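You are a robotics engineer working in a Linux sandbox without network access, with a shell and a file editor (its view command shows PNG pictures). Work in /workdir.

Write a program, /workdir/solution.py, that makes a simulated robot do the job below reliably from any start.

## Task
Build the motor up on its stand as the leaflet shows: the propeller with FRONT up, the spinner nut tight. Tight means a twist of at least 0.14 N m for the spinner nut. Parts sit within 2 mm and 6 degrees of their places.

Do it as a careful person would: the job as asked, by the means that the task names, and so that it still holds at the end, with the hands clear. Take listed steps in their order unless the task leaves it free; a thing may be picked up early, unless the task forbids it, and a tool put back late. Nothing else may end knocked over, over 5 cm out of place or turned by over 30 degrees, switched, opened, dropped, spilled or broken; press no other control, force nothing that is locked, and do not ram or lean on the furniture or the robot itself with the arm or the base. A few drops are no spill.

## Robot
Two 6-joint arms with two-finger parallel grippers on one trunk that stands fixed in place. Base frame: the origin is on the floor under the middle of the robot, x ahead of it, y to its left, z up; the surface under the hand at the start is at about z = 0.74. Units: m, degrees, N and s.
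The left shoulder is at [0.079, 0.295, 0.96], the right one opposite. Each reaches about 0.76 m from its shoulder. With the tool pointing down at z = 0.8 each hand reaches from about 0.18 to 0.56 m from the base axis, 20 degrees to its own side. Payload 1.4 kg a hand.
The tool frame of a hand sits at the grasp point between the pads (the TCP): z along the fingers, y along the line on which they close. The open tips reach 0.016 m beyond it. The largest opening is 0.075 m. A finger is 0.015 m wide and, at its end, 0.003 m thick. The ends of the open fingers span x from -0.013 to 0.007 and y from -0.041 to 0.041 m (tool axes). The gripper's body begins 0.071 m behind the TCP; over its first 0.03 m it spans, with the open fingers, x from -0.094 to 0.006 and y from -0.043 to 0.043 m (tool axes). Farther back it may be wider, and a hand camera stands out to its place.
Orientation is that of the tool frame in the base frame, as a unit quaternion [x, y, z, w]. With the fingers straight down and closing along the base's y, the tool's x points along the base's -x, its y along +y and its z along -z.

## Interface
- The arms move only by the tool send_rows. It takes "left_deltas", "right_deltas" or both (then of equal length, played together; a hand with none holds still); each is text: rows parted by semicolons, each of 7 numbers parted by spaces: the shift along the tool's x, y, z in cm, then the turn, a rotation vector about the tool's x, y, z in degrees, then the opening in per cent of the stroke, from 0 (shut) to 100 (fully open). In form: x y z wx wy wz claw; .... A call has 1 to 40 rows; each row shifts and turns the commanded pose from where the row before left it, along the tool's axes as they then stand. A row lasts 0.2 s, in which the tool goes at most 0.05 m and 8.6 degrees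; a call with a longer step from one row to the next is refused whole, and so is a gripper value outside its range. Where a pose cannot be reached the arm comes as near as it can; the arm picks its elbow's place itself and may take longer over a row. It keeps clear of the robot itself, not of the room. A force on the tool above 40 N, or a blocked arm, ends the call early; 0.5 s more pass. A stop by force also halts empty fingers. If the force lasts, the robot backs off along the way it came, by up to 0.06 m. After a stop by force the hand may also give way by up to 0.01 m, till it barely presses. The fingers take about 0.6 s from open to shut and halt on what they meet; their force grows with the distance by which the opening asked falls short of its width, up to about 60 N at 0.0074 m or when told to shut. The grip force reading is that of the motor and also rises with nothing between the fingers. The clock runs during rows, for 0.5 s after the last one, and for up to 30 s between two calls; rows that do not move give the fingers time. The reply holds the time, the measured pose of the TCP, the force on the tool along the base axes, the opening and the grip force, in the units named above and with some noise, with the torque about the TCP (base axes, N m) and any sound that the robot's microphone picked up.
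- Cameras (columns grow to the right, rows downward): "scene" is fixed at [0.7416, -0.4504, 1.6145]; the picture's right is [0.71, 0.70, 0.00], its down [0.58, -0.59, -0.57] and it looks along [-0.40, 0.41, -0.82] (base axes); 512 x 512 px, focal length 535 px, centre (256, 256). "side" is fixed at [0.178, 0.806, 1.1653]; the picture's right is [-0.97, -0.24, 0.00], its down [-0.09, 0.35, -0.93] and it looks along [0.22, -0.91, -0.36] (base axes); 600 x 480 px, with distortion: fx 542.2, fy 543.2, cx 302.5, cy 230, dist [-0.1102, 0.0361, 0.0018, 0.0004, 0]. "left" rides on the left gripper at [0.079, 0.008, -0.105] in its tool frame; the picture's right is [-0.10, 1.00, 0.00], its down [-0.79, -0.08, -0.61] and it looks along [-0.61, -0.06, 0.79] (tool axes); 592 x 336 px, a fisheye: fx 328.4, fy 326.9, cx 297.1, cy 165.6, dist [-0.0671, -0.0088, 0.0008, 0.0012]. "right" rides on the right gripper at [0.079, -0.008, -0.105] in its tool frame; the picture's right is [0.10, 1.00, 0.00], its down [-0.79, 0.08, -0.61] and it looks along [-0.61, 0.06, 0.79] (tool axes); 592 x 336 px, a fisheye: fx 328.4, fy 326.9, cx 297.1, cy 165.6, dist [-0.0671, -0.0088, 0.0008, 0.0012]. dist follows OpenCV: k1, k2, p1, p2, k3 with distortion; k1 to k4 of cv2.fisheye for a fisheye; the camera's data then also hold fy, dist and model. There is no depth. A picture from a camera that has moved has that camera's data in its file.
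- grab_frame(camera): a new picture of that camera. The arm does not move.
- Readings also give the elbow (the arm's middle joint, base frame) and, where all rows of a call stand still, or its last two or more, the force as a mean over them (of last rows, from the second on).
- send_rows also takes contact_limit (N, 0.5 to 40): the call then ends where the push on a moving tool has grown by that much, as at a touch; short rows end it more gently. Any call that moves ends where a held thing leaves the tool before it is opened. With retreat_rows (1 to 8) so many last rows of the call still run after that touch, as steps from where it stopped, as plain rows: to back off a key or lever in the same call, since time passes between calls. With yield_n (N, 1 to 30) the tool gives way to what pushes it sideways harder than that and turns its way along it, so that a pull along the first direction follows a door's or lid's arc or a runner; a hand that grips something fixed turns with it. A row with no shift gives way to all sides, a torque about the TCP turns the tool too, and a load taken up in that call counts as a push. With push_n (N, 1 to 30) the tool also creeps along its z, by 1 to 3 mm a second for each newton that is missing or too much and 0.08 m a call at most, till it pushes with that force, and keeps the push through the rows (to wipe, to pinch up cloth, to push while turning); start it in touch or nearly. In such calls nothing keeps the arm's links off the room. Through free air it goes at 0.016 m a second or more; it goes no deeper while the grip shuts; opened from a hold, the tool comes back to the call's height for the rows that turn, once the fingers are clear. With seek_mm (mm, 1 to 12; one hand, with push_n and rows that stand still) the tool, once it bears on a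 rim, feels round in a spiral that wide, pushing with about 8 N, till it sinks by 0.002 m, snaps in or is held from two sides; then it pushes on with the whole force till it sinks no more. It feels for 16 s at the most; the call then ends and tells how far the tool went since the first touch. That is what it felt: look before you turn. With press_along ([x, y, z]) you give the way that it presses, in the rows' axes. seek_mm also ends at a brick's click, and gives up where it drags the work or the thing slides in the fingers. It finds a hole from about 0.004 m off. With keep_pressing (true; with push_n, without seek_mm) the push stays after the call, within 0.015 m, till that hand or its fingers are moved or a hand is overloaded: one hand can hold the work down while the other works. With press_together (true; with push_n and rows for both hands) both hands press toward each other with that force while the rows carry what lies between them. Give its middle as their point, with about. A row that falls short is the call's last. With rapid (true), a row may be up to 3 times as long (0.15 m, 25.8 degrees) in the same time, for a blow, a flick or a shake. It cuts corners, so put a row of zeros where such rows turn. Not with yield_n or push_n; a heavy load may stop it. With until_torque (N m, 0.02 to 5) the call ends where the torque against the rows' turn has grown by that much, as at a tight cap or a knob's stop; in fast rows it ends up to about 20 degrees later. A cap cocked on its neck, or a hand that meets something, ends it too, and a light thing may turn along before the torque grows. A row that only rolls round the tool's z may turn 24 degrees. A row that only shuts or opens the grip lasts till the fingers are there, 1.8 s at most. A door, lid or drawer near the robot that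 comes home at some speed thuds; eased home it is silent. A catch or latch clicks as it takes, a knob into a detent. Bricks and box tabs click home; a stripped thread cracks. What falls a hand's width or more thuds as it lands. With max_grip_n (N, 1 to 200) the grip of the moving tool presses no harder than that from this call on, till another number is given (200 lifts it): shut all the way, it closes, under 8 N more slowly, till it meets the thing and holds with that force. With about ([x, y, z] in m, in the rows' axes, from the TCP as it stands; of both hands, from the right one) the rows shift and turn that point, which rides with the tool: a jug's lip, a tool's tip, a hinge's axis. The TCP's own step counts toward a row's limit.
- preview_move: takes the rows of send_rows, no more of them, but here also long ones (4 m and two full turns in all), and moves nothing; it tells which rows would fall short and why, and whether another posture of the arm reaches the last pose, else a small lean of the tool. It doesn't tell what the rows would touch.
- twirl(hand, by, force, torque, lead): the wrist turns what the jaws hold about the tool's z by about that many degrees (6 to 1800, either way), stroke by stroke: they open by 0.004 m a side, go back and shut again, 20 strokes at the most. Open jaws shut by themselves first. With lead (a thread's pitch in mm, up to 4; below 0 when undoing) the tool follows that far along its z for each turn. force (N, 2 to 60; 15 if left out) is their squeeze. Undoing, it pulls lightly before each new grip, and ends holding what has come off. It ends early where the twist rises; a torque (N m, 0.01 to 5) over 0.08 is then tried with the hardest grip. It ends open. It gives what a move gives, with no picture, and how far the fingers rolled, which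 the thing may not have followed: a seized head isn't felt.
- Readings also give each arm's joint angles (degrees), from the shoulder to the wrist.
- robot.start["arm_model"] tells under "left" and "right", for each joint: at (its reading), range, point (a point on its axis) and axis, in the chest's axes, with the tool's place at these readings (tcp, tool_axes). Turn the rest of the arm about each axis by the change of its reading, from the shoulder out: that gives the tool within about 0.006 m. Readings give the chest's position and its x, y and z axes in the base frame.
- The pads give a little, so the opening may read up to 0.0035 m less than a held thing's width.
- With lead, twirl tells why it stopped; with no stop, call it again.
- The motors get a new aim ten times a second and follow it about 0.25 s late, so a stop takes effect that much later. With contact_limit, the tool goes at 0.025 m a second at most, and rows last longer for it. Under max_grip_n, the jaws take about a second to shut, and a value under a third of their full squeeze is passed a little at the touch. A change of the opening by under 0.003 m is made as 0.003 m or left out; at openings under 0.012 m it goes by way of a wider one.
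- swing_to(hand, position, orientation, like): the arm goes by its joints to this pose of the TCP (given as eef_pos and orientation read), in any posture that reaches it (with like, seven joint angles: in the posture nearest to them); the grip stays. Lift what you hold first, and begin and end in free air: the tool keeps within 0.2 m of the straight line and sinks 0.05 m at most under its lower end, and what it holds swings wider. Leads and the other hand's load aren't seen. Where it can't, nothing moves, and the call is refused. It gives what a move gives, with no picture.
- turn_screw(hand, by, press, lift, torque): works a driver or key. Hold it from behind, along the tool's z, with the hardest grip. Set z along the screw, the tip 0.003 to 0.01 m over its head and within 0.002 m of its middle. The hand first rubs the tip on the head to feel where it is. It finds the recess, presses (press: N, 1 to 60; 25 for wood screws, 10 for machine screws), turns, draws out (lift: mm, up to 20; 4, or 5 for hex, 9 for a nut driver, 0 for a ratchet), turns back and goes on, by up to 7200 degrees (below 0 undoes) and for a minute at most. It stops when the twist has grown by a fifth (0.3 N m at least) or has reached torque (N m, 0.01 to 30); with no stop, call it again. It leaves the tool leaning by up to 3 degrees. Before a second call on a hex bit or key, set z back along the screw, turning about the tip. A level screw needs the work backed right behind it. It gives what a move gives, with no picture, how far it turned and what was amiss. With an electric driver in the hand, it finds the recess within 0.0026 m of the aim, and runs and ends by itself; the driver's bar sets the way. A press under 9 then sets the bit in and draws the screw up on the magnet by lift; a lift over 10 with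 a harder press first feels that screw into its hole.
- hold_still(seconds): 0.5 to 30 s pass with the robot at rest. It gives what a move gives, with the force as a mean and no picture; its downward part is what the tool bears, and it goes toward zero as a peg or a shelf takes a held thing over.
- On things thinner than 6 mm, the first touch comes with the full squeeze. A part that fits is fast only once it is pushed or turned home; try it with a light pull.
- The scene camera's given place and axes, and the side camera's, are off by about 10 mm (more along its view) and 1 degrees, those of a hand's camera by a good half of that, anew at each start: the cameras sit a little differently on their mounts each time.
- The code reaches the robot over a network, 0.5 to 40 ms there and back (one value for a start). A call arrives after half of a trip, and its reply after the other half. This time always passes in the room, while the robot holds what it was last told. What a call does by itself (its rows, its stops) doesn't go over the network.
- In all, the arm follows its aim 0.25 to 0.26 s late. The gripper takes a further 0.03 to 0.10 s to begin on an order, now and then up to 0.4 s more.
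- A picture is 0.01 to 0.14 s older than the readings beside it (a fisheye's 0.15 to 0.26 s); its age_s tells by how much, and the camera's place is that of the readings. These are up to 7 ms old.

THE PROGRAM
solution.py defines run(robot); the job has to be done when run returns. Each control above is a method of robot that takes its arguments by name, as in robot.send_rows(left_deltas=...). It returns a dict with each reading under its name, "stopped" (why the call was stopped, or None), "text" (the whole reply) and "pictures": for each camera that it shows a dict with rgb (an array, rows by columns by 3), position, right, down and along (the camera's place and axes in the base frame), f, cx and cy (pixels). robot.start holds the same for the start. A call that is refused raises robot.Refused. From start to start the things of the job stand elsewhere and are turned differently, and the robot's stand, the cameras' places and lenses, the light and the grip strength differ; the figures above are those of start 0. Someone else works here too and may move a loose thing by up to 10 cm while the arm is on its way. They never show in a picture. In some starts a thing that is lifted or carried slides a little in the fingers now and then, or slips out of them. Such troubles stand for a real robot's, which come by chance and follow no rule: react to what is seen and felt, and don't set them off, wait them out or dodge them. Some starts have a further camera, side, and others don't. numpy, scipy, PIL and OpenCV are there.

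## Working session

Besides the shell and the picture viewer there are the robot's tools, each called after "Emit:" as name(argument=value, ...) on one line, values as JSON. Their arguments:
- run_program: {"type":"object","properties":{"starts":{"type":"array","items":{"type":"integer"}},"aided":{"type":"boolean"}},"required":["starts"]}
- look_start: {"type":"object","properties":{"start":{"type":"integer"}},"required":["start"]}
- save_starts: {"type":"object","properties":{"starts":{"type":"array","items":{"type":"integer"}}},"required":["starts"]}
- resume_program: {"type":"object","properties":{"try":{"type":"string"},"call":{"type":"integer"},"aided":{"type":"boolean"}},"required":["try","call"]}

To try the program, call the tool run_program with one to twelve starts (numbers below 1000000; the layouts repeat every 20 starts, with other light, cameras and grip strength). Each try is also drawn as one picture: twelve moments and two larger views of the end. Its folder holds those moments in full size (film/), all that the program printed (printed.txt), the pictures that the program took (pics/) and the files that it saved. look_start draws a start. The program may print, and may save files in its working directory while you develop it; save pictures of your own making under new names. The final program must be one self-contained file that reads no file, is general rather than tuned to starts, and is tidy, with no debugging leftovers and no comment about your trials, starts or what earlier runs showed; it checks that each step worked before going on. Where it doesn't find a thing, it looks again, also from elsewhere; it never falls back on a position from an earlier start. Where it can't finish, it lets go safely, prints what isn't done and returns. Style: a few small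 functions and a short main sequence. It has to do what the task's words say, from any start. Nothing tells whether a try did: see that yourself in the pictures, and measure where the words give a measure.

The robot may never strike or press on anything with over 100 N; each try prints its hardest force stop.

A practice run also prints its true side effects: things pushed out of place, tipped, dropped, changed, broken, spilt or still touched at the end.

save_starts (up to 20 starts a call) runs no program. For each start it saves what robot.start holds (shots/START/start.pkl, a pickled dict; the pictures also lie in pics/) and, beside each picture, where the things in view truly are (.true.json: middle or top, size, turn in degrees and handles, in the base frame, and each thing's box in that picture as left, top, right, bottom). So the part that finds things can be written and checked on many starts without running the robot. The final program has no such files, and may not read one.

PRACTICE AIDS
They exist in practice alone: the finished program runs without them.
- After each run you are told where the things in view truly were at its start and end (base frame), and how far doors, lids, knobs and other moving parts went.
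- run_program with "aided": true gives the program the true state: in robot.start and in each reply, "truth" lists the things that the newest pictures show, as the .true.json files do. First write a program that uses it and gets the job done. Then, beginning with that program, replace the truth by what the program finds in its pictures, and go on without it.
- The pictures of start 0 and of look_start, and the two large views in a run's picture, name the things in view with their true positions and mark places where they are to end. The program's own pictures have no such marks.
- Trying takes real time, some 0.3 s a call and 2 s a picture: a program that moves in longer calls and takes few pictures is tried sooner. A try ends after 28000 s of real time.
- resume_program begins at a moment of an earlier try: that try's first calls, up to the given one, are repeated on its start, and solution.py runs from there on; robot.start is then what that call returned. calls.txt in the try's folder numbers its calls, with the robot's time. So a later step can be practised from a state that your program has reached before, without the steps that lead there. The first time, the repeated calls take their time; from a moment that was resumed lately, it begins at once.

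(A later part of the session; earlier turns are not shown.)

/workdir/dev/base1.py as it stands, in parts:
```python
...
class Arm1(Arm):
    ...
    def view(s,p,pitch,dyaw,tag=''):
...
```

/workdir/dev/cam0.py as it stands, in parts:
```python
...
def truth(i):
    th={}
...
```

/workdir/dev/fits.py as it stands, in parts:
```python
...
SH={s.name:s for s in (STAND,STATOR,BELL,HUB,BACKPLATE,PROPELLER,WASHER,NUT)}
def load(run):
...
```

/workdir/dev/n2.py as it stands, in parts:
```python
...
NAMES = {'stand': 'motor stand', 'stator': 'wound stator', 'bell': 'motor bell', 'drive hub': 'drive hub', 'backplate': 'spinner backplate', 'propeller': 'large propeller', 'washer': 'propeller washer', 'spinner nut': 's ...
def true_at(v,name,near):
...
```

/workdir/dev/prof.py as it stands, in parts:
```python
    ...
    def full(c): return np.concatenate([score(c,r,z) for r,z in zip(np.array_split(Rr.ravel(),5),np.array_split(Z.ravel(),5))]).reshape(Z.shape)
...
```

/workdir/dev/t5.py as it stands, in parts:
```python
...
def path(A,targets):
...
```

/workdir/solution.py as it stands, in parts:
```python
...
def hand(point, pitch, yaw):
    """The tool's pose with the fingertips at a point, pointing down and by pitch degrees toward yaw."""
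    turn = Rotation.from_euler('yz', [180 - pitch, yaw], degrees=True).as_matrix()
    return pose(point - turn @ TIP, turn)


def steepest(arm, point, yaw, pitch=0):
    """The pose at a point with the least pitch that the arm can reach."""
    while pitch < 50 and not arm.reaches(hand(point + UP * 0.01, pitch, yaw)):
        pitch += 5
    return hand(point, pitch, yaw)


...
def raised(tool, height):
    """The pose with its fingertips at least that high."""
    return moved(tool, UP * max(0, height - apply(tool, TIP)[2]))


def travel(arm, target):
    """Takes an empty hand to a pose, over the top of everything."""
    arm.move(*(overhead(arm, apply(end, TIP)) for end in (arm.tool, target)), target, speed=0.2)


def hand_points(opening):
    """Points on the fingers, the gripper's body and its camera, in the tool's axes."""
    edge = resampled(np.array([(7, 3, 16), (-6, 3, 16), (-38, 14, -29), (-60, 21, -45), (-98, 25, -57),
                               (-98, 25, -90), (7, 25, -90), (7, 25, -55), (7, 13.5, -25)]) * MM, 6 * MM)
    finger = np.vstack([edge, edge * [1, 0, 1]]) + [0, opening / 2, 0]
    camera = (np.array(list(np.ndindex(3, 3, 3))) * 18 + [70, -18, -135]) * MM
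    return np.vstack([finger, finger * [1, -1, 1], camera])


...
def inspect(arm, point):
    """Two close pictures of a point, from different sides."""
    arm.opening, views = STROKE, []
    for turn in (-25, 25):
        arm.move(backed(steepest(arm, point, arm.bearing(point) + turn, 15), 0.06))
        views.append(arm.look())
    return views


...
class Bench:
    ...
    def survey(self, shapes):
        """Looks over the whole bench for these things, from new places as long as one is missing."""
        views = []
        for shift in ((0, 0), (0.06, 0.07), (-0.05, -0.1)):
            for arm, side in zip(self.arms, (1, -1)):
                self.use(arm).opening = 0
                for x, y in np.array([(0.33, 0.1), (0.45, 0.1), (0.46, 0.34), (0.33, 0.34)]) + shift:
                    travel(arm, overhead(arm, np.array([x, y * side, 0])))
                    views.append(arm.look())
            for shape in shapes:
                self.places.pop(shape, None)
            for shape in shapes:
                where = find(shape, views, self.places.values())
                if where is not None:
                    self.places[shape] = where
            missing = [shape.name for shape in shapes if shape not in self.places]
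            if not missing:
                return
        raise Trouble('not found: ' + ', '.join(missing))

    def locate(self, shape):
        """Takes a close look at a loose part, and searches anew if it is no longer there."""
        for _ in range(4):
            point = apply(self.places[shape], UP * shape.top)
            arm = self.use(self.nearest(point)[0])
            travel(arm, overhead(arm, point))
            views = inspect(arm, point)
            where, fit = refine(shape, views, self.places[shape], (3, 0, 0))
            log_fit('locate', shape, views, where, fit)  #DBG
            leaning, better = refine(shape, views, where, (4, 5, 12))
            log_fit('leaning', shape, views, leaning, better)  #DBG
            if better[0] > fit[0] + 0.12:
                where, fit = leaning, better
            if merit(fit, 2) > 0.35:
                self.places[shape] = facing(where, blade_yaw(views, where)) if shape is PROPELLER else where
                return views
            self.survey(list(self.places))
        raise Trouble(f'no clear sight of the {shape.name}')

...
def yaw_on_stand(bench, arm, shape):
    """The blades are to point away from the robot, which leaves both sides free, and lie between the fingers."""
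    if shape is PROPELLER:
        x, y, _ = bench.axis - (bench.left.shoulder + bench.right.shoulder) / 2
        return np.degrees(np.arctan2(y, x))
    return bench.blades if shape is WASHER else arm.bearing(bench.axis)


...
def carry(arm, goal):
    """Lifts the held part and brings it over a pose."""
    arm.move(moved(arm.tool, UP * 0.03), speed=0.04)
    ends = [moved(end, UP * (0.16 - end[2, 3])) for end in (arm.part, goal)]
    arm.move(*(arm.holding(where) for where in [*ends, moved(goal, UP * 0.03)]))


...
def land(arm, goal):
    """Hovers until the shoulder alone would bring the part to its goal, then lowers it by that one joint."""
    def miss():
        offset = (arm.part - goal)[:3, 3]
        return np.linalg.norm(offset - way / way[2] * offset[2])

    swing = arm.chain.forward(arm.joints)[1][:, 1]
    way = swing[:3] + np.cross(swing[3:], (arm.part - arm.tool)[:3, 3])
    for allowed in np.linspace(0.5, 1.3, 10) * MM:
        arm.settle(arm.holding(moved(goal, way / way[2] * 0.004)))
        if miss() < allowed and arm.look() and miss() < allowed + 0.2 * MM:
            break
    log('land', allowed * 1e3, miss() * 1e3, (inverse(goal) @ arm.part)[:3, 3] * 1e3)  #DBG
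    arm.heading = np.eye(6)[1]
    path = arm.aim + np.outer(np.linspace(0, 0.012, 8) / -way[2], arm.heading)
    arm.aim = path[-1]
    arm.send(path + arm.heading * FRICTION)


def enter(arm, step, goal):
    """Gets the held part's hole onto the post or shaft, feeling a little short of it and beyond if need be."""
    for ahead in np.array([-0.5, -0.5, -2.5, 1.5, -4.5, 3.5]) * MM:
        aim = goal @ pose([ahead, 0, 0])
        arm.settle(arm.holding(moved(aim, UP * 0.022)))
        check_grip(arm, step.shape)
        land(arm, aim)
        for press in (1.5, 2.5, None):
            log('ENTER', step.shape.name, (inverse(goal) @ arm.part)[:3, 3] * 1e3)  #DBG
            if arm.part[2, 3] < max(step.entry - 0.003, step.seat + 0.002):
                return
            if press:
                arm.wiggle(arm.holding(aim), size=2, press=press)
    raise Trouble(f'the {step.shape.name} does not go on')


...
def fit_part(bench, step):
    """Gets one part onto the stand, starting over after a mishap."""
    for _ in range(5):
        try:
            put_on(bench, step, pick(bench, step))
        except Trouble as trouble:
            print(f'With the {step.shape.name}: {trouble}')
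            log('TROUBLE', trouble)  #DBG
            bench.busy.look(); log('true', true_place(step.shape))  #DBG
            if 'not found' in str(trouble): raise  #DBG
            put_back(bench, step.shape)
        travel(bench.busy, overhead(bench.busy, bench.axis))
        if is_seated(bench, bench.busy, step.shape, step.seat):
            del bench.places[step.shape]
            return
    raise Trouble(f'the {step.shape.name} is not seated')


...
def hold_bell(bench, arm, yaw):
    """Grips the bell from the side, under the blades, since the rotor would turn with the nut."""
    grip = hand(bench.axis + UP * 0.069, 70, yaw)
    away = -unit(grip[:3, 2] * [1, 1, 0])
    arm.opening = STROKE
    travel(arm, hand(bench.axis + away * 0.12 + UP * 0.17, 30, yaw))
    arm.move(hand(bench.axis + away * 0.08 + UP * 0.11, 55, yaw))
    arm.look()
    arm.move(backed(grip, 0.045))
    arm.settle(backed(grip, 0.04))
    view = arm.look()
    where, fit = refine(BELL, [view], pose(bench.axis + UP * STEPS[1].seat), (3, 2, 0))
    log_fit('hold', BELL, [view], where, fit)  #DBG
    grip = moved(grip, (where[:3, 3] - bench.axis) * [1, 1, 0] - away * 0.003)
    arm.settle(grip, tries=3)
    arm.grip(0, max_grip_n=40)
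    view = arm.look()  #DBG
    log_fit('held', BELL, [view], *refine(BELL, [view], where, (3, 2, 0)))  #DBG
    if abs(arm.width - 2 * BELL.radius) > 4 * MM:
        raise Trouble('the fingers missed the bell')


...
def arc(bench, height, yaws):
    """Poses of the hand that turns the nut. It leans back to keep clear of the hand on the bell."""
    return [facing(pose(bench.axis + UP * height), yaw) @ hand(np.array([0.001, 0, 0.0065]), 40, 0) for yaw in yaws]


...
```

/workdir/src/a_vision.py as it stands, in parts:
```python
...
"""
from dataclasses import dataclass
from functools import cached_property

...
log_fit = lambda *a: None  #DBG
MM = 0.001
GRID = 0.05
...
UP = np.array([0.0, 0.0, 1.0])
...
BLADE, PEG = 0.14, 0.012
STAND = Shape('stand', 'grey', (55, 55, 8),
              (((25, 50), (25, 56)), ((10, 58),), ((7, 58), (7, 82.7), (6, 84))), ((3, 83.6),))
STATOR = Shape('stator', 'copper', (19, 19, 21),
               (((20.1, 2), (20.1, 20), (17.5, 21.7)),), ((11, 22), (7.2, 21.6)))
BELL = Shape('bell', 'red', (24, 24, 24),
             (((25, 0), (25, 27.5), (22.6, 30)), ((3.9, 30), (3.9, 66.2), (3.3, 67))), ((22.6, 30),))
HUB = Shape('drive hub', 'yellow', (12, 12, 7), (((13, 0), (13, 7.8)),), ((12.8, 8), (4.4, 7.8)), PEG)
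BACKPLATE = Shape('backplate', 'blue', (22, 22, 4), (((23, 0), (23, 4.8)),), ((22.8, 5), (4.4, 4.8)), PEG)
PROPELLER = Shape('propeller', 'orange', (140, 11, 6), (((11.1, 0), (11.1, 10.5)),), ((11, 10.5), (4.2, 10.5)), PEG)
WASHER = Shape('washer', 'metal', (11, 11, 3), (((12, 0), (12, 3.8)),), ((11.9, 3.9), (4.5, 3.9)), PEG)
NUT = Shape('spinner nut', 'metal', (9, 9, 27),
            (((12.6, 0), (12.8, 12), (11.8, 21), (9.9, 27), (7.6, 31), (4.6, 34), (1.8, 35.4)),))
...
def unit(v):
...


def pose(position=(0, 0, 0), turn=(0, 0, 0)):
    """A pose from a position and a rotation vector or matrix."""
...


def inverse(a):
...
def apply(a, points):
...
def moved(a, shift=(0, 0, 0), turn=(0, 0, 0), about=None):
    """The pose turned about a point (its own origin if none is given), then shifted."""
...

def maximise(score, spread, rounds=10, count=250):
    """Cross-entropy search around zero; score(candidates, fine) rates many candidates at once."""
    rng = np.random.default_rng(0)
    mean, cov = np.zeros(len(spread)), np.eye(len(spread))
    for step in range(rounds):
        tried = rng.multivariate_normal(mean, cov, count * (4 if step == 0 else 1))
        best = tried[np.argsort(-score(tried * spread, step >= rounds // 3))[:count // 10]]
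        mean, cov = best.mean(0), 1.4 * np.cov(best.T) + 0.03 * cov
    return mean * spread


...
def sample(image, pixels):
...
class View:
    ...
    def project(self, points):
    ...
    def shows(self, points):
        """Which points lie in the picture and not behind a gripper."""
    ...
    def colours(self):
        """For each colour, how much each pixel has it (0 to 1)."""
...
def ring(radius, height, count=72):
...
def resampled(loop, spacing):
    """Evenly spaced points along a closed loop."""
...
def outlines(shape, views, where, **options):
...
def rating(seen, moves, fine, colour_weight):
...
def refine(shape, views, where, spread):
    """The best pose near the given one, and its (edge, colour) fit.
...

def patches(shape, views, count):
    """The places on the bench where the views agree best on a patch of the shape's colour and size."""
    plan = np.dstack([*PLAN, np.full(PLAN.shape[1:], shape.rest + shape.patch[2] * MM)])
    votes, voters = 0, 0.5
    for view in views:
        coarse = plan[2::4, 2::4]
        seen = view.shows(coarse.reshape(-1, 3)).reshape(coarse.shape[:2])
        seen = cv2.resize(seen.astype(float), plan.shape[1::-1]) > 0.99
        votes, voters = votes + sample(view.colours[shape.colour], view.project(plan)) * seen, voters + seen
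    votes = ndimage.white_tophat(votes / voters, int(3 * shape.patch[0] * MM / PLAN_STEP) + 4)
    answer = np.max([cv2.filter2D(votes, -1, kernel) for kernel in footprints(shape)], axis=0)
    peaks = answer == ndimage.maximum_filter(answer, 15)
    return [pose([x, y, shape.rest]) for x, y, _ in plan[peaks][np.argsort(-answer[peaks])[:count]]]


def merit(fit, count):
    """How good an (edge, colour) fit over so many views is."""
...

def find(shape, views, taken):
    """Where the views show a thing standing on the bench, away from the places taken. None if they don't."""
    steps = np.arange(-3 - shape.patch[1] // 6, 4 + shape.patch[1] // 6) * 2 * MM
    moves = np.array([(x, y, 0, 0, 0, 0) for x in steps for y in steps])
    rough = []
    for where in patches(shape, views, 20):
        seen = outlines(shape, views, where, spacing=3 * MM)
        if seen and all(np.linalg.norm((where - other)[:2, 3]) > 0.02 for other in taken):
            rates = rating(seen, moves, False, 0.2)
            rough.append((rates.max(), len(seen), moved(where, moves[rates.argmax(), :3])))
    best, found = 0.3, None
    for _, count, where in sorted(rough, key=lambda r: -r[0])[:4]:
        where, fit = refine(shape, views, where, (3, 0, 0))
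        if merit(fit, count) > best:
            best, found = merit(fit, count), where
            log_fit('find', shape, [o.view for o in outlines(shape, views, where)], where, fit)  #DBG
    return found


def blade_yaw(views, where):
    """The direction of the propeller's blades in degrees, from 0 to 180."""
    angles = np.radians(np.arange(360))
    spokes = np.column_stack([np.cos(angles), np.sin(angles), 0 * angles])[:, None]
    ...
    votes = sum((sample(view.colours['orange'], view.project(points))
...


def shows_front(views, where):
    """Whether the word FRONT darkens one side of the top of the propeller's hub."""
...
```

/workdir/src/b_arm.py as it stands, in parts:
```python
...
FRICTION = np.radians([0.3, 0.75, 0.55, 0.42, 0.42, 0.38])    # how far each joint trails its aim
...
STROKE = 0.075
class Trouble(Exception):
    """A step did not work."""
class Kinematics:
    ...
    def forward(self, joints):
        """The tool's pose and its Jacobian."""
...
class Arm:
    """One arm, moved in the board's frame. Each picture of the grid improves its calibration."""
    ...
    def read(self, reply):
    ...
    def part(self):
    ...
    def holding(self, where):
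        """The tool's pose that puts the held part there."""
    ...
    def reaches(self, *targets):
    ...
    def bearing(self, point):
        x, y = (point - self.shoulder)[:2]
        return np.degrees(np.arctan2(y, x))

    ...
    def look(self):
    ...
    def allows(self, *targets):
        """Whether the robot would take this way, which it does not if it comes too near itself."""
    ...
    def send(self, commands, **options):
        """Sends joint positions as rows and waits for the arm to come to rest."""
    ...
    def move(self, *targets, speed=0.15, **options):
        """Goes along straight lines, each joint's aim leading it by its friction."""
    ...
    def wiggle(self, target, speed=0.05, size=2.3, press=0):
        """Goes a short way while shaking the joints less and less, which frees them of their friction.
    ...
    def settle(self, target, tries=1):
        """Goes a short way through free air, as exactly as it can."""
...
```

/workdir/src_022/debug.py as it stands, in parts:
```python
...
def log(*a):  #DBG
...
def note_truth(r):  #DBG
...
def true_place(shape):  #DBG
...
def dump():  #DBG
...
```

```bash
cd /workdir && python3 - <<'E'
p='/workdir/src/a_vision.py'; s=open(p).read()
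a=s.index("def shows_front")
s=s[:a]+'''def shows_front(view, where):
    """Whether the word FRONT darkens one side of the top of the propeller's hub."""
    x, y = np.mgrid[-6:6:25j, 6:8.6:6j] * MM
    bands = [apply(where, np.dstack([x, y * side, np.full(x.shape, PROPELLER.height)])) for side in (1, -1)]
    darker, lighter = sorted(sample(view.rgb[..., 0], view.project(band)).mean() for band in bands)
    return darker < 0.94 * lighter
'''
s=s.replace('''def blade_yaw(''','''def pinpoint(shape, views, near):
    """The pose of a loose part in close views: level, leaning or on its side. None if they don't show it."""
    def best(guesses, spread):
        return max((refine(shape, views, guess, spread) for guess in guesses), key=lambda result: result[1][0])

    x, y, _ = apply(near, UP * shape.height / 2)
    where, fit = best([pose([x, y, z]) for z in {shape.rest, 0}], (3, 0, 0))
    log_fit('locate', shape, views, where, fit)  #DBG
    guesses = [where]
    if fit[0] < 0.55 and fit[1] > 0.1:
        lean = 1.65 if shape.rest == 0 else 0.4
        guesses += [moved(where, turn=axis * lean, about=apply(where, UP * shape.height / 2))
                    for axis in unit(ring(1, 0, 8))]
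    leaning, better = best(guesses, (4, 5, 12))
    log_fit('leaning', shape, views, leaning, better)  #DBG
    if better[0] > fit[0] + 0.12:
        where, fit = leaning, better
    return where if merit(fit, len(views)) > 0.35 else None


def blade_yaw(''')
s=s.replace("from dataclasses import dataclass\n","from contextlib import contextmanager, suppress\nfrom dataclasses import dataclass, replace\n")
open(p,'w').write(s)
E
cat > dev/n6.py <<'E'
import sys,time; sys.path.insert(0,'/workdir/dev')
from n2 import *
import a_vision
L=[]
a_vision.log_fit=lambda tag,sh,V,w,f: L.append((w,f))
np.set_printoptions(precision=2)
for s in (0,5,10,1,2,3,7,11,12,14,16,19):
    vs,F=load(f'022_start{s}')
    for tag,name,idx,w,f in F:
        if tag=='locate' and f[0]<.55 and f[1]>.1:
            V=[vs[i] for i in idx]; t=time.time(); L.clear(); r=pinpoint(SH[name],V,w)
            p,tilt=true_at(V[-1],name,w[:3,3]); w2=L[1][0]
            print(s,name,idx,L[0][1],L[1][1],'tilt',np.degrees(np.arccos(w2[2,2])).round(),'true',tilt,((apply(w2,UP*SH[name].top/2)-p)*1e3).round(),f'{time.time()-t:.1f}s')
E
OMP_NUM_THREADS=1 python3 dev/n6.py; grep -h -A2 "NO GRID" runs/022_*/log.txt | grep -v "^  view\|^--" | cut -c1-80
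```

```text
0 spinner nut [93, 94] [0.41 0.82] [0.52 0.86] tilt 71.0 true 99 [-2. -2. 25.] 2.7s
0 spinner nut [111, 112] [0.22 0.63] [0.62 0.75] tilt 125.0 true 99 [ 3. -0. 13.] 2.7s
0 spinner nut [117, 118] [0.26 0.46] [0.6  0.64] tilt 82.0 true 99 [ 1. -2. 13.] 2.3s
0 spinner nut [123, 124] [0.24 0.49] [0.6  0.65] tilt 83.0 true 99 [ 1. -2. 13.] 2.2s
5 spinner nut [86, 87] [0.23 0.63] [0.62 0.69] tilt 93.0 true 99 [ 1.  3. 17.] 2.1s
5 spinner nut [92, 93] [0.17 0.55] [0.48 0.73] tilt 38.0 true 99 [-2. -0. 24.] 2.3s
5 spinner nut [98, 99] [0.24 0.59] [0.6  0.63] tilt 86.0 true 99 [-0.  2. 19.] 2.1s
5 spinner nut [104, 105] [0.12 0.6 ] [0.48 0.83] tilt 46.0 true 99 [24. 27. -8.] 1.2s
10 spinner nut [79, 80] [0.29 0.35] [0.45 0.44] tilt 19.0 true 99 [ 2.  6. 35.] 2.1s
10 spinner nut [89, 90] [0.56 0.88] [0.56 0.87] tilt 4.0 true 99 [ 8. -1. 23.] 0.5s
10 spinner nut [108, 109] [0.3  0.56] [0.63 0.86] tilt 32.0 true 99 [20. -3. -8.] 2.0s
10 spinner nut [114, 115] [0.27 0.4 ] [0.53 0.74] tilt 41.0 true 99 [-30.  -3.  -9.] 2.1s
1 stator [12, 13] [0.52 0.48] [0.53 0.48] tilt 1.0 true 0 [ 0.  0. 10.] 3.9s
1 spinner nut [62, 63] [0.49 0.31] [0.5 0.3] tilt 0.0 true 0 [ 1. -0. 17.] 2.1s
3 spinner nut [63, 64] [0.54 0.24] [0.55 0.23] tilt 1.0 true 0 [ 0.  0. 17.] 2.2s
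11 stator [12, 13] [0.54 0.42] [0.56 0.41] tilt 1.0 true 0 [ 1.  0. 10.] 4.0s
11 spinner nut [79, 80] [0.54 0.34] [0.54 0.34] tilt 1.0 true 0 [-0.  0. 17.] 2.1s
12 bell [21, 22] [0.25 0.66] [0.67 0.64] tilt 24.0 true 24 [ 1.  0. 42.] 5.5s
12 spinner nut [61, 62] [0.52 0.3 ] [0.53 0.3 ] tilt 1.0 true 0 [ 1.  0. 17.] 2.3s
14 spinner nut [71, 72] [0.53 0.28] [0.54 0.28] tilt 1.0 true 0 [ 1.  0. 16.] 2.2s
14 spinner nut [89, 90] [0.47 0.33] [0.34 0.32] tilt 114.0 true 0 [-5.  0. 25.] 2.1s
19 spinner nut [61, 62] [0.51 0.32] [0.52 0.31] tilt 2.0 true 0 [ 0.  0. 17.] 2.6s
  NO GRID left None
 FIT hold bell [71] [458.6 -53.   59.9] tilt [0. 0.] fit [0.44 0.64] ERR [-1.4 -
  NO GRID left None
 FIT held bell [72] [458.7 -52.2  67.7] tilt [0. 0.] fit [0.26 0.71] ERR [-1.3 -
  NO GRID left None
  t 537.5 l 8 move  at [393.01 410.79 205.17] err [ 2.05  0.51 -0.83 -0.2  -0.71
  NO GRID right None
  t 549.0 r 8 move  at [ 389.02 -409.89  205.11] err [-1.91  0.46 -0.89 -0.12  0
  NO GRID left None
 FIT hold bell [96] [358.9 -52.3  59.5] tilt [0. 0.] fit [0.43 0.7 ] ERR [-1.1 -
  NO GRID left None
 FIT held bell [97] [359.7 -51.1  67.9] tilt [0. 0.] fit [0.24 0.68] ERR [-0.3 -
  NO GRID left None
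 FIT hold bell [71] [ 409.1 -102.1   59.8] tilt [0. 0.] fit [0.46 0.78] ERR [-0.
  NO GRID left None
  t 523.4 l 8 move  at [388.41 411.05 206.75] err [-2.54  0.76  0.75  0.11  0.17
  NO GRID right None
  t 535.0 r 8 move  at [ 389.12 -409.29  205.34] err [-1.81  1.07 -0.65  0.07  0
```

```bash
cd /workdir && cat > src/c_job.py <<'E'


# ---------------------------------------------------------------- the hands

TIP = np.array([0.001, 0.0, 0.016])
TRAVEL_HEIGHT = 0.19
BEAM = (0.195, 0.142)    # front and top of the robot's own crossbeam


def hand(point, pitch, yaw):
    """The tool's pose with the fingertips at a point, pointing down and by pitch degrees toward yaw."""
    turn = Rotation.from_euler('yz', [180 - pitch, yaw], degrees=True).as_matrix()
    return pose(point - turn @ TIP, turn)


def steepest(arm, point, yaw, pitch=0):
    """The pose at a point with the least pitch that the arm can reach."""
    while pitch < 50 and not arm.reaches(hand(point + UP * 0.01, pitch, yaw)):
        pitch += 5
    return hand(point, pitch, yaw)


def overhead(arm, point):
    return steepest(arm, np.r_[point[:2], TRAVEL_HEIGHT], arm.bearing(point))


def backed(tool, distance):
    return tool @ pose(-UP * distance)


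def raised(tool, height):
    """The pose with its fingertips at least that high."""
    return moved(tool, UP * max(0, height - apply(tool, TIP)[2]))


def travel(arm, target):
    """Takes an empty hand to a pose, over the top of everything."""
    arm.move(*(overhead(arm, apply(end, TIP)) for end in (arm.tool, target)), target, speed=0.2)


def hand_points(opening):
    """Points on the fingers, the gripper's body and its camera, in the tool's axes."""
    edge = resampled(np.array([(7, 3, 16), (-6, 3, 16), (-38, 14, -29), (-60, 21, -45), (-98, 25, -57),
                               (-98, 25, -90), (7, 25, -90), (7, 25, -55), (7, 13.5, -25)]) * MM, 6 * MM)
    finger = np.vstack([edge, edge * [1, 0, 1]]) + [0, opening / 2, 0]
    camera = (np.array(list(np.ndindex(3, 3, 3))) * 18 + [70, -18, -135]) * MM
    return np.vstack([finger, finger * [1, -1, 1], camera])


def clearance(points, posts):
    """How far points keep from the robot's beam and from upright cylinders (x, y, top, radius)."""
    beside = np.linalg.norm(points[:, None, :2] - posts[:, :2], axis=2) - posts[:, 3]
    return min(np.maximum(beside, points[:, 2:] - posts[:, 2]).min(), (points[:, ::2] - BEAM).max(1).min())


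# ---------------------------------------------------------------- the bench

class Bench:
    """The arms, the stand's axis and where the loose and the built-in parts were last seen."""

    def __init__(self, robot):
        self.arms = self.left, self.right = Arm(robot, 'left'), Arm(robot, 'right')
        self.loose, self.built, self.pegs = {}, {}, []
        self.axis = self.busy = None

    def park(self, arm, ahead=0.25):
        travel(arm, overhead(arm, arm.shoulder * [1, 1.15, 0] + [ahead, 0, 0]))

    def go_over(self, arm, point):
        """Brings a hand over a point, with the other one out of its way."""
        if self.busy not in (arm, None):
            self.park(self.busy)
        self.busy = arm
        travel(arm, overhead(arm, point))

    def nearest(self, point):
        return sorted(self.arms, key=lambda arm: np.linalg.norm(arm.shoulder - point))

    def find_grid(self):
        """Lets both arms see the grid, and count its lines from the same one."""
        for arm in self.arms:
            for ahead in (0.25, 0.32, 0.39):
                self.park(arm, ahead)
                if arm.look().on_grid:
                    break
            else:
                raise Trouble('the board is not in sight')
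        self.right.base[:2, 3] += np.round((self.left.drift - self.right.drift)[:2] / GRID) * GRID

    def survey(self, shapes):
        """Looks over the whole bench for these things, from new places as long as one is missing."""
        views = []
        for shift in ((0, 0), (0.06, 0.07), (-0.05, -0.1)):
            for arm, side in zip(self.arms, (1, -1)):
                arm.opening = 0
                for x, y in np.array([(0.33, 0.1), (0.45, 0.1), (0.46, 0.34), (0.33, 0.34)]) + shift:
                    with suppress(Trouble):
                        self.go_over(arm, np.array([x, y * side, 0]))
                    views.append(arm.look())
            found = {}
            for shape in shapes:
                where = find(shape, views, [*found.values(), *self.built.values()])
                if where is not None:
                    found[shape] = self.loose[shape] = where
            if len(found) == len(shapes):
                return
        raise Trouble('not found: ' + ', '.join(shape.name for shape in shapes if shape not in found))

    def find_all(self):
        self.survey([STAND] + [step.shape for step in STEPS])
        self.axis = self.loose.pop(STAND)[:3, 3]
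        self.pegs = [where[:3, 3] for where in self.loose.values() if where[2, 3] > PEG / 2]

    def posts(self, but=None):
        """What stands in a hand's way, as upright cylinders (x, y, top, radius)."""
        posts = [(*self.axis[:2], 0.008, 0.07), (*self.axis[:2], 0.126, 0.028)]
        posts += [(*peg[:2], 0.02, 0.009) for peg in self.pegs if but is None or not is_near(self.loose[but], peg)]
        for shape, where in {**self.loose, **self.built}.items():
            tops = [(UP * z * MM, r * MM) for piece in shape.pieces for r, z in piece]
            if shape is PROPELLER:
                tops += [((x, 0, shape.height), 0.016) for x in np.linspace(-BLADE, BLADE, 21)]
            posts += [(*apply(where, top), radius) for top, radius in tops if shape is not but]
        return np.array(posts)

    def inspect(self, arm, point):
        """Two close pictures of a point, from different sides."""
        self.go_over(arm, point)
        arm.opening, views = STROKE, []
        for turn in (-25, 25):
            tool = backed(steepest(arm, point, arm.bearing(point) + turn, 15), 0.06)
            while clearance(apply(tool, hand_points(STROKE)), self.posts()) < 0.03:
                tool = moved(tool, UP * 0.01)
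            with suppress(Trouble):
                arm.move(tool)
            views.append(arm.look())
        return views

    def locate(self, shape):
        """Takes a close look at a loose part, and searches anew if it is no longer there."""
        for _ in range(3):
            point = apply(self.loose[shape], UP * shape.top)
            where = pinpoint(shape, self.inspect(self.nearest(point)[0], point), self.loose[shape])
            if where is not None:
                self.loose[shape] = where
                return
            self.survey(list(self.loose))
        raise Trouble('it is not clearly seen')

    def is_seated(self, shape, seat):
        """Whether close pictures show a part on the stand's axis at this height. They also update that axis."""
        views = self.inspect(self.busy, self.axis + UP * max(seat + shape.top, 0.11))
        where, fit = refine(shape, views, pose(self.axis + UP * seat), (2, 2, 0))
        log_fit('seated', shape, views, where, fit)  #DBG
        log('SEAT', shape.name, (where[:3, 3] - self.axis - UP * seat) * 1e3)  #DBG
        if merit(fit, 2) < 0.3 or abs(where[2, 3] - seat) > 3 * MM:
            return False
        self.built[shape] = with_yaw(shape, views, where)
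        self.loose.pop(shape, None)
        self.axis[:2] += (where[:2, 3] - self.axis[:2]) * 0.5
        return True


# ---------------------------------------------------------------- putting parts on

@dataclass(frozen=True)
class Step:
    shape: Shape
    grip: float     # height of the fingertips above the part's foot
    entry: float    # height of its foot as it meets the post or shaft
    seat: float     # and when it is home

    @property
    def opening(self):
        return min(STROKE, 2 * self.shape.radius + 0.024)


STEPS = [Step(shape, *np.array(heights) * MM) for shape, *heights in (
    (STATOR, 6, 84, 58), (BELL, 10, 82, 59), (HUB, 1.5, 125, 89), (BACKPLATE, -2, 125, 97),
    (PROPELLER, 2, 125, 102), (WASHER, -1.5, 125, 113), (NUT, 4.5, 126, 125))]


@contextmanager
def attempt(shape):
    """Reports a mishap and goes on."""
    try:
        yield
    except Trouble as trouble:
        print(f'With the {shape.name}: {trouble}')
        log('TROUBLE', trouble, true_place(shape))  #DBG


def yaw_on_stand(bench, arm, shape):
    """The blades are to point away from the robot, which leaves both sides free, and lie between the fingers."""
    ahead = yaw_of(bench.axis - (bench.left.shoulder + bench.right.shoulder) / 2)
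    if shape is WASHER:
        return ahead + (yaw_of(bench.built[PROPELLER][:3, 0]) - ahead + 90) % 180 - 90
    return ahead if shape is PROPELLER else arm.bearing(bench.axis)


def grips(bench, arm, step):
    """Ways for an arm to take a part, as (its pose, the tool's): in reach, clear of its neighbours, best first."""
    where, posts = bench.loose[step.shape], bench.posts(step.shape)
    height = step.grip if any(is_near(where, peg) for peg in bench.pegs) else max(step.grip, 1.5 * MM)
    points = np.vstack([hand_points(step.opening), hand_points(2 * step.shape.radius)])
    bearing, options = arm.bearing(where[:3, 3]), []
    yaws = bearing + np.arange(-105, 106, 15)
    if step.shape is PROPELLER:
        yaws = yaw_of(where[:3, 0]) + np.array([-180, 0, 180])
    for pitch in (15, 22, 30, 38, 45):
        above = bench.axis + UP * (step.entry + height + 0.02)
        if arm.reaches(hand(above, pitch, yaw_on_stand(bench, arm, step.shape))):
            for yaw in yaws:
                tool = facing(where, yaw) @ hand(UP * height, pitch, 0)
                room = min(clearance(apply(tool, points), posts), 0.015)
                if room > 0:
                    options.append((pitch + abs(yaw - bearing) / 4 + abs(tool[2, 1]) * 200 - room * 4000, yaw, tool))
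    for _, yaw, tool in sorted(options, key=lambda option: option[0]):
        if arm.reaches(tool, moved(tool, UP * 0.04)):
            log('GRIP', step.shape.name, arm.side, np.degrees(np.arccos(-tool[2, 2])), yaw, bearing, 'room', clearance(apply(tool, points), posts))  #DBG
            yield facing(where, yaw), tool


def reach_for(bench, step):
    """Brings an open hand just above a part. Returns the part's pose and the tool's for the grip."""
    point = bench.loose[step.shape][:3, 3]
    for arm in bench.nearest(point):
        for where, tool in grips(bench, arm, step):
            if arm is not bench.busy:
                bench.go_over(arm, point)
            arm.opening = step.opening
            ready = moved(tool, where[:3, 2] * (step.shape.height + 0.012 - step.grip))
            way = raised(arm.tool, 0.14), raised(ready, 0.14), ready
            if arm.allows(*way, tool):
                arm.move(*way)
                arm.settle(ready)
                return where, tool
    raise Trouble('no hand can get at it')


def pick(bench, step):
    shape = step.shape
    bench.locate(shape)
    if bench.loose[shape][2, 2] < 0.6:
        raise Trouble('it lies on its side')
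    expected, tool = reach_for(bench, step)
    arm = bench.busy
    view = arm.look()
    where, fit = refine(shape, [view], expected, (2, 0, 0))
    log_fit('ready', shape, [view], where, fit)  #DBG
    if merit(fit, 1) < 0.25:
        raise Trouble('it has moved')
    if shape is PROPELLER and not shows_front(view, where):
        raise Trouble('FRONT does not show on top')
    bench.loose[shape] = where
    arm.settle(where @ inverse(expected) @ tool, tries=4)
    arm.grip(0, max_grip_n=50)
    if abs(arm.width - 2 * shape.radius) > 4 * MM:
        raise Trouble('the fingers missed it')
    view = arm.look()  #DBG arm.look()
    arm.held = inverse(arm.tool) @ where
    arm.held[1, 3] = 0    # the fingers centre it
    log_fit('gripped', shape, [view], *refine(shape, [view], arm.part, (0, 0, 0)))  #DBG
    log('held', arm.held[:3, 3] * 1e3, arm.width * 1e3)  #DBG


def carry(arm, goal):
    """Lifts the held part and brings it over a pose."""
    arm.move(moved(arm.tool, UP * 0.03), speed=0.04)
    ends = [moved(end, UP * (0.165 - end[2, 3])) for end in (arm.part, goal)]
    arm.move(*(arm.holding(where) for where in [*ends, moved(goal, UP * 0.04)]))


def check_grip(arm, shape, spread=3):
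    """Sees how far the held part has slid in the fingers. Tells whether it is still upright in them."""
    view = arm.look()
    log_fit('assumed', shape, [view], *refine(shape, [view], arm.part, (0, 0, 0)))  #DBG
    where, fit = refine(shape, [view], arm.part, (0, spread, 0))
    log_fit('carried', shape, [view], where, fit)  #DBG
    log('SLID', shape.name, (where - arm.part)[2, 3] * 1e3, arm.width * 1e3)  #DBG
    if fit[0] > 0.25:
        arm.held = inverse(arm.tool) @ where
    return fit[0] > 0.25


def land(arm, goal):
    """Hovers until the shoulder alone would bring the part to its goal, then lowers it by that one joint."""
    def miss():
        offset = (arm.part - goal)[:3, 3]
        return np.linalg.norm(offset - way / way[2] * offset[2])

    swing = arm.chain.forward(arm.joints)[1][:, 1]
    way = swing[:3] + np.cross(swing[3:], (arm.part - arm.tool)[:3, 3])
    for allowed in np.linspace(0.5, 1.3, 10) * MM:
        arm.settle(arm.holding(moved(goal, way / way[2] * 0.004)))
        if miss() < allowed and arm.look() and miss() < allowed + 0.2 * MM:
            break
    log('land', allowed * 1e3, miss() * 1e3, (inverse(goal) @ arm.part)[:3, 3] * 1e3)  #DBG
    arm.heading = np.eye(6)[1]
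    path = arm.aim + np.outer(np.linspace(0, 0.012, 8) / -way[2], arm.heading)
    arm.aim = path[-1]
    arm.send(path + arm.heading * FRICTION)


def works_in(arm, step, goal):
    """Whether the landed part sinks on when it is jiggled; the nut's thread must hold against a light pull."""
    def sunk():
        log('ENTER', step.shape.name, (inverse(goal) @ arm.part)[:3, 3] * 1e3)  #DBG
        return arm.part[2, 3] < max(step.entry - 0.003, step.seat + 0.005)

    if step.shape is NUT:
        sunk()  #DBG
        arm.wiggle(arm.holding(goal), size=1.8, press=2.5)
        sunk()  #DBG
        arm.wiggle(arm.holding(moved(goal, UP * 0.01)), size=1.8)
        return sunk()
    for press in (1.5, 2.5):
        if sunk():
            return True
        arm.wiggle(arm.holding(goal), size=2, press=press)
    return sunk()


def enter(arm, step, goal):
    """Gets the held part's hole onto the post or shaft, feeling a little short of it and beyond if need be."""
    for ahead in np.array(AHEAD.get(step.shape.name, []) + [-0.5, -0.5, -2.5, 1.5, -4.5, 3.5]) * MM:
        aim = goal @ pose([ahead, 0, 0])
        arm.settle(arm.holding(moved(aim, UP * 0.022)))
        if not check_grip(arm, step.shape):
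            raise Trouble('it sits askew in the fingers')
        land(arm, aim)
        if works_in(arm, step, aim):
            return
    raise Trouble('it does not go on')


def release(arm):
    arm.wiggle(arm.tool, size=1)
    arm.held = None
    arm.grip(arm.width + 0.016)
    arm.move(moved(arm.tool, UP * 0.03), speed=0.05)
    arm.move(raised(arm.tool, 0.17))


def put_on(bench, step):
    """Carries the held part to the stand, slides it down to its seat and lets go."""
    arm = bench.busy
    seat = facing(pose(bench.axis + UP * step.seat), yaw_on_stand(bench, arm, step.shape))
    entry = moved(seat, UP * (step.entry - step.seat))
    test_drop(arm, step)  #DBG
    carry(arm, entry)
    enter(arm, step, entry)
    for press in (2, 6):
        arm.wiggle(arm.holding(seat), speed=0.025, size=1.8, press=press)
        log('DOWN', (inverse(seat) @ arm.part)[:3, 3] * 1e3)  #DBG
        if arm.part[2, 3] < step.seat + 0.002:
            break


def put_back(arm, shape, place):
    """Sets what the hand still holds down where it came from."""
    if arm.held is not None and arm.width > 0.003:
        carry(arm, place)
        check_grip(arm, shape, spread=12)
        arm.settle(arm.holding(moved(place, UP * 0.02)), tries=2)
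        arm.wiggle(arm.holding(place), speed=0.025, size=1.8, press=1)


def fit_part(bench, step):
    """Gets one part onto the stand, starting over after a mishap."""
    shape = step.shape
    for _ in range(5):
        if shape is STATOR and not bench.is_seated(STAND, 0):
            bench.built.clear()
            bench.find_all()
        with attempt(shape):
            try:
                pick(bench, step)
                put_on(bench, step)
            except Trouble:
                with suppress(Trouble):
                    put_back(bench.busy, shape, bench.loose[shape])
                raise
            finally:
                release(bench.busy)
        if bench.is_seated(shape, step.seat):
            return
    raise Trouble(f'the {shape.name} could not be seated')


# ---------------------------------------------------------------- tightening the nut

THREAD, NUT_HOME = 1.25 * MM, 0.117
TIGHT = 0.2    # N m as the motors read it, which leaves a margin for their friction


def hold_bell(bench, arm, yaw):
    """Grips the bell from the side, under the blades, since the rotor would turn with the nut."""
    grip = hand(bench.axis + UP * 0.069, 70, yaw)
    away = -unit(grip[:3, 2] * [1, 1, 0])
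    arm.opening = STROKE
    travel(arm, hand(bench.axis + away * 0.12 + UP * 0.17, 30, yaw))
    arm.move(hand(bench.axis + away * 0.08 + UP * 0.11, 55, yaw))
    arm.look()
    arm.move(backed(grip, 0.045))
    arm.settle(backed(grip, 0.04))
    view = arm.look()
    where, fit = refine(BELL, [view], pose(bench.axis + UP * STEPS[1].seat), (3, 2, 0))
    log_fit('hold', BELL, [view], where, fit)  #DBG
    arm.settle(moved(grip, (where[:3, 3] - bench.axis) * [1, 1, 0] - away * 0.003), tries=3)
    arm.grip(0, max_grip_n=40)
    if abs(arm.width - 2 * BELL.radius) > 4 * MM:
        raise Trouble('the fingers missed the bell')


def arc(bench, height, yaws):
    """Poses of the hand that turns the nut. It leans back to keep clear of the hand on the bell."""
    return [facing(pose(bench.axis + UP * height), yaw) @ hand(np.array([0.001, 0, 0.0065]), 40, 0) for yaw in yaws]


def reach_round_nut(bench, arm, height, yaws):
    """Brings the open fingers round the nut and to the beginning of a stroke."""
    start = arc(bench, height, [np.mean(yaws)])[0]
    arm.opening = 0.04
    travel(arm, backed(start, 0.09))
    arm.move(backed(start, 0.03))
    arm.settle(backed(start, 0.025))
    arm.look()
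    arm.settle(start, tries=2)
    arm.grip(0.034)
    arm.move(*arc(bench, height, yaws[len(yaws) // 2::-1]))


def stroke(turner, holder, way):
    """Turns the nut along a way until it resists, and lets go. Returns the twist that both hands felt."""
    turner.grip(0, max_grip_n=30)
    if abs(turner.width - 2 * NUT.radius) > 4 * MM:
        raise Trouble('the fingers missed it')
    with suppress(Trouble):
        turner.move(*way, until_torque=0.15)
    holder.read(turner.reply)
    log('TWIST', turner.twist, holder.twist, holder.width * 1e3, turner.width * 1e3, turner.reply['stopped'])  #DBG
    twist = min(turner.twist, (turner.twist - holder.twist) / 2)
    turner.grip(0.034)
    if abs(holder.width - 2 * BELL.radius) > 4 * MM:
        raise Trouble('the bell has slipped from the fingers')
    return twist


def run_nut_down(bench, turner, holder, yaw):
    """Turns the nut clockwise, stroke by stroke, until it has twice felt tight."""
    height, tight = bench.built[NUT][2, 3] + 0.5 * MM, 0
    yaws = [y for y in yaw + np.arange(40, -41, -10) if turner.reaches(*arc(bench, height + 0.005, [y]))]
    log('YAWS', np.array(yaws))  #DBG
    if len(yaws) < 3:
        raise Trouble('no hand can get at it')
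    reach_round_nut(bench, turner, height, yaws)
    for count in range(60):
        if count % 6 == 0:
            turner.look()
            turner.settle(arc(bench, height, yaws)[0], tries=2)
        tight = tight + 1 if stroke(turner, holder, arc(bench, height - 0.002, yaws)) > TIGHT else 0
        if tight == 2:
            return
        height = max(NUT_HOME, height - THREAD * np.ptp(yaws) / 360)
        turner.move(*arc(bench, height, np.linspace(yaw_of(turner.tool[:3, 2]), yaws[0], 9)))
    raise Trouble('it does not get tight')


def withdraw(bench, arm):
    """Lets go of the motor and parks the hand."""
    if np.linalg.norm((arm.tool[:3, 3] - bench.axis)[:2]) < 0.06:
        arm.grip(arm.width + 0.026)
        arm.move(backed(arm.tool, 0.06), speed=0.05)
    arm.move(raised(backed(arm.tool, 0.02), 0.17))
    bench.park(arm)


def tighten(bench):
    """One hand holds the rotor while the other turns the nut, then pictures must show it home."""
    turner, holder = bench.nearest(bench.axis)
    side = 1 if turner is bench.left else -1
    for _ in range(3):
        blades, tight = yaw_on_stand(bench, holder, WASHER), False
        bench.park(bench.busy)
        with attempt(NUT):
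            hold_bell(bench, holder, blades + 90 * side)
            run_nut_down(bench, turner, holder, blades - 85 * side)
            tight = True
        for arm in (turner, holder):
            withdraw(bench, arm)
        bench.busy = turner
        if bench.is_seated(NUT, NUT_HOME) and tight:
            return
        bench.is_seated(PROPELLER, STEPS[4].seat)
    raise Trouble('the spinner nut is not tight')


def run(robot):
    note_truth(robot.start)  #DBG
    bench = Bench(robot)
    try:
        bench.find_grid()
        bench.find_all()
        for step in STEPS:
            fit_part(bench, step)
        tighten(bench)
        print('Done: the motor is built up and its nut is tight.')
    except (Trouble, robot.Refused) as trouble:
        missing = [step.shape.name for step in STEPS if step.shape not in bench.built]
        print(f'Not done: {trouble}. Parts not fitted: {", ".join(missing) or "none"}. The nut is not tight.')
        log('TROUBLE', trouble)  #DBG
    for arm in bench.arms:
        with suppress(Trouble, robot.Refused):
            bench.park(arm)
    dump()  #DBG
E
python3 - <<'E'
p='/workdir/src/a_vision.py'; s=open(p).read()
s=s.replace('''def maximise(''','''def yaw_of(direction):
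    return np.degrees(np.arctan2(direction[1], direction[0]))


def facing(where, yaw):
    """The pose turned about its own z so that its x points toward yaw."""
    side = unit(np.cross(where[:3, 2], [np.cos(np.radians(yaw)), np.sin(np.radians(yaw)), 0]))
    return pose(where[:3, 3], np.column_stack([np.cross(side, where[:3, 2]), side, where[:3, 2]]))


def is_near(where, point):
    return np.linalg.norm(where[:3, 3] - point) < 5 * MM


def maximise(''')
s=s.replace("from dataclasses import dataclass, replace\n","from dataclasses import dataclass\n")
s=s.replace('''def patches(shape, views, count):''','''def patches(shape, views, rest, count):''').replace("shape.rest + shape.patch[2]","rest + shape.patch[2]").replace("pose([x, y, shape.rest]) for","pose([x, y, rest]) for")
a=s.index("def find(shape"); b=s.index("def pinpoint(")
s=s[:a]+'''def candidates(shape, views, rest, taken):
    """The likeliest poses of a thing that stands at a height, away from the places taken, with their merits."""
    steps = np.arange(-3 - shape.patch[1] // 6, 4 + shape.patch[1] // 6) * 2 * MM
    moves = np.array([(x, y, 0, 0, 0, 0) for x in steps for y in steps])
    rough = []
    for where in patches(shape, views, rest, 20):
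        seen = outlines(shape, views, where, spacing=3 * MM)
        if seen and all(np.linalg.norm((where - other)[:2, 3]) > 0.02 for other in taken):
            rates = rating(seen, moves, False, 0.2)
            rough.append((rates.max(), len(seen), moved(where, moves[rates.argmax(), :3])))
    for _, count, where in sorted(rough, key=lambda r: -r[0])[:4]:
        where, fit = refine(shape, views, where, (3, 0, 0))
        if merit(fit, count) > 0.3: log_fit('find', shape, [o.view for o in outlines(shape, views, where)], where, fit)  #DBG
        yield merit(fit, count), where


def find(shape, views, taken):
    """Where the views show a thing, on its peg or on the board. None if they don't."""
    found = [candidate for rest in {shape.rest, 0} for candidate in candidates(shape, views, rest, taken)]
    best, where = max(found, key=lambda candidate: candidate[0], default=(0, None))
    return with_yaw(shape, views, where) if best > 0.3 else None


'''+s[b:]
s=s.replace("    return where if merit(fit, len(views)) > 0.35 else None","    return with_yaw(shape, views, where) if merit(fit, len(views)) > 0.35 else None")
a=s.index("def blade_yaw"); b=s.index("def shows_front")
s=s[:a]+'''def with_yaw(shape, views, where):
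    """A part's pose; the propeller's is turned so that its x lies along the blades."""
    if shape is not PROPELLER:
        return where
    points = np.stack([apply(where, ring(r, 5, 360)) for r in np.linspace(25, 0.95 * BLADE / MM, 12)], axis=1)
    votes = sum((sample(view.colours['orange'], view.project(points))
                 * view.shows(points.reshape(-1, 3)).reshape(360, -1)).sum(1) for view in views)
    turn = ndimage.gaussian_filter1d(votes[:180] + votes[180:], 6, mode='wrap').argmax()
    return where @ pose(turn=UP * np.radians(turn))


'''+s[b:]
open(p,'w').write(s)
p='/workdir/src/b_arm.py'; s=open(p).read()
s=s.replace('''        x, y = (point - self.shoulder)[:2]
        return np.degrees(np.arctan2(y, x))''','''        return yaw_of(point - self.shoulder)''')
open(p,'w').write(s)
E
cat >> src/debug.py <<'E'
AHEAD = {}  #DBG
def test_drop(arm, step): pass  #DBG
E
cat > src/z_drop.py <<'E'


AHEAD = {'spinner nut': [4.5]}
DROPPED = set()
def test_drop(arm, step):
    if step.shape in (STATOR, BELL) or step.shape in DROPPED: return
    DROPPED.add(step.shape)
    arm.move(moved(arm.tool, UP * 0.035), speed=0.04)
    arm.grip(arm.width + 0.012)
    arm.held = None
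    arm.look()
    raise Trouble('test drop')
def tighten(bench): pass
_run = run
def run(robot):
    try: _run(robot)
    except Exception:
        dump(); raise
E
dev/build.sh c_job.py z_drop.py && python3 -m pyflakes solution.py 2>&1 | head; cat dev/t8.py | head -30
```

```text
python3.13: No module named pyflakes
import sys,time; sys.path.insert(0,'/workdir/dev')
from fits import *
np.set_printoptions(precision=1,suppress=True,linewidth=200)
NAMES={STAND:'motor stand',STATOR:'wound stator',BELL:'motor bell',HUB:'drive hub',BACKPLATE:'spinner backplate',PROPELLER:'large propeller',WASHER:'propeller washer',NUT:'spinner nut'}
def truths(v):
    T=v.truth; b=np.array(T['motor board']['centre'])[:2]; S=np.round(b/GRID)*GRID-b
    return {s:np.r_[np.array(T[n]['centre'][:2])+S,T[n]['foot_top_z'][0]-.752] for s,n in NAMES.items() if n in T}
def votes(shape,views,z):
    P=np.stack(np.meshgrid(np.arange(.18,.72,.003),np.arange(-.6,.6,.003),[z],indexing='ij'),-1)[:,:,0]
    s=0;n=0.5
    for v in views:
        c=P[2::4,2::4]; m=cv2.resize(v.shows(c.reshape(-1,3)).reshape(c.shape[:2]).astype(np.float32),P.shape[1::-1])>.99
        s=s+sample(v.colours[shape.colour],v.project(P))*m; n=n+m
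    return s/n,n
if __name__=='__main__':
  ims=[];lab=[]
  for r in sys.argv[1:]:
    vs,_=load(r); tr=truths(vs[-1])
    for sh in NAMES:
        t=time.time(); V_,n=votes(sh,vs,sh.rest+sh.height*(.7 if sh in (NUT,BELL) else 1)); ims.append(cv2.applyColorMap(np.uint8(V_.clip(0,1)*255)[::-1,::-1],cv2.COLORMAP_JET)); lab.append(sh.name)
    print(time.time()-t)
  montage(ims,'/workdir/view/a.png',4,.95,lab)
```

```bash
cd /workdir && cat > dev/n7.py <<'E'
import sys,time; sys.path.insert(0,'/workdir/dev')
from n2 import *
np.set_printoptions(precision=2)
for r in sys.argv[1:]:
    vs,F=load(r); V=vs[4:12]; taken=[]; out=[]; t=time.time()
    for sh in SH.values():
        c={rest:sorted(candidates(sh,V,rest,taken),key=lambda c:-c[0]) for rest in {sh.rest,0}}
        allc=sorted(sum(c.values(),[]),key=lambda c:-c[0]); w=allc[0][1]; taken.append(w)
        tr=V[-1].truth[NAMES[sh.name]]; p,_=true_at(V[-1],sh.name,w[:3,3])
        bad=np.linalg.norm(p-w[:3,3])>.003 or np.linalg.norm(np.array(tr['centre'][:2])-w[:2,3])>.05
        second=max([m for m,x in allc if np.linalg.norm((x-w)[:3,3])>.005],default=0)
        out.append(f"{sh.name[-4:]} {allc[0][0]:.2f}/{second:.2f}{'BAD' if bad else ''}")
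    print(r[4:],*out,f'{time.time()-t:.0f}s',flush=True)
E
export OMP_NUM_THREADS=1; (python3 dev/n7.py 022_start{0,1,2,3,5,7} & python3 dev/n7.py 022_start{10,11,12,14,16,19}; wait)
```

```text
start0 tand 0.85/0.24 ator 0.57/0.08 bell 0.85/0.01  hub 0.89/0.49 late 0.90/0.58 ller 0.54/0.22 sher 0.72/0.36  nut 0.61/0.24 39s
start10 tand 0.85/0.18 ator 0.64/0.16 bell 0.76/0.02  hub 0.83/0.51 late 0.98/0.53 ller 0.53/0.19 sher 0.73/0.36  nut 0.52/0.26 40s
start1 tand 0.77/0.26 ator 0.59/0.29 bell 0.78/0.02  hub 0.85/0.38 late 0.88/0.46 ller 0.54/0.21 sher 0.65/0.32  nut 0.59/0.32 45s
start11 tand 0.83/0.23 ator 0.60/0.26 bell 0.84/0.01  hub 0.76/0.39 late 0.98/0.48 ller 0.53/0.22 sher 0.75/0.35  nut 0.43/0.42 44s
start12 tand 0.80/0.20 ator 0.66/0.23 bell 0.35/0.02BAD  hub 0.88/0.49 late 0.86/0.58 ller 0.51/0.19 sher 0.69/0.34  nut 0.59/0.27 37s
start2 tand 0.88/0.22 ator 0.62/0.10 bell 0.86/0.03  hub 0.89/0.50 late 0.90/0.57 ller 0.54/0.24 sher 0.75/0.39  nut 0.59/0.30 39s
start3 tand 0.82/0.26 ator 0.61/0.17 bell 0.79/0.01  hub 0.85/0.41 late 0.89/0.57 ller 0.53/0.26 sher 0.62/0.53  nut 0.60/0.38 35s
start14 tand 0.80/0.23 ator 0.64/0.16 bell 0.78/0.02  hub 0.78/0.41 late 0.88/0.59 ller 0.48/0.24 sher 0.71/0.33  nut 0.53/0.30 39s
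start5 tand 0.80/0.25 ator 0.57/0.26 bell 0.85/0.01  hub 0.83/0.50 late 0.89/0.61 ller 0.50/0.20 sher 0.65/0.28  nut 0.59/0.28 34s
start16 tand 0.87/0.24 ator 0.47/0.13 bell 0.76/0.03  hub 0.79/0.49 late 0.96/0.60 ller 0.54/0.25 sher 0.71/0.31  nut 0.38/0.23 35s
start7 tand 0.83/0.19 ator 0.65/0.17 bell 0.84/0.02  hub 0.89/0.45 late 0.87/0.59 ller 0.47/0.19 sher 0.69/0.36  nut 0.56/0.28 39s
start19 tand 0.82/0.27 ator 0.59/0.17 bell 0.85/0.01  hub 0.86/0.40 late 0.86/0.54 ller 0.40/0.22 sher 0.71/0.36  nut 0.56/0.31 36s
```

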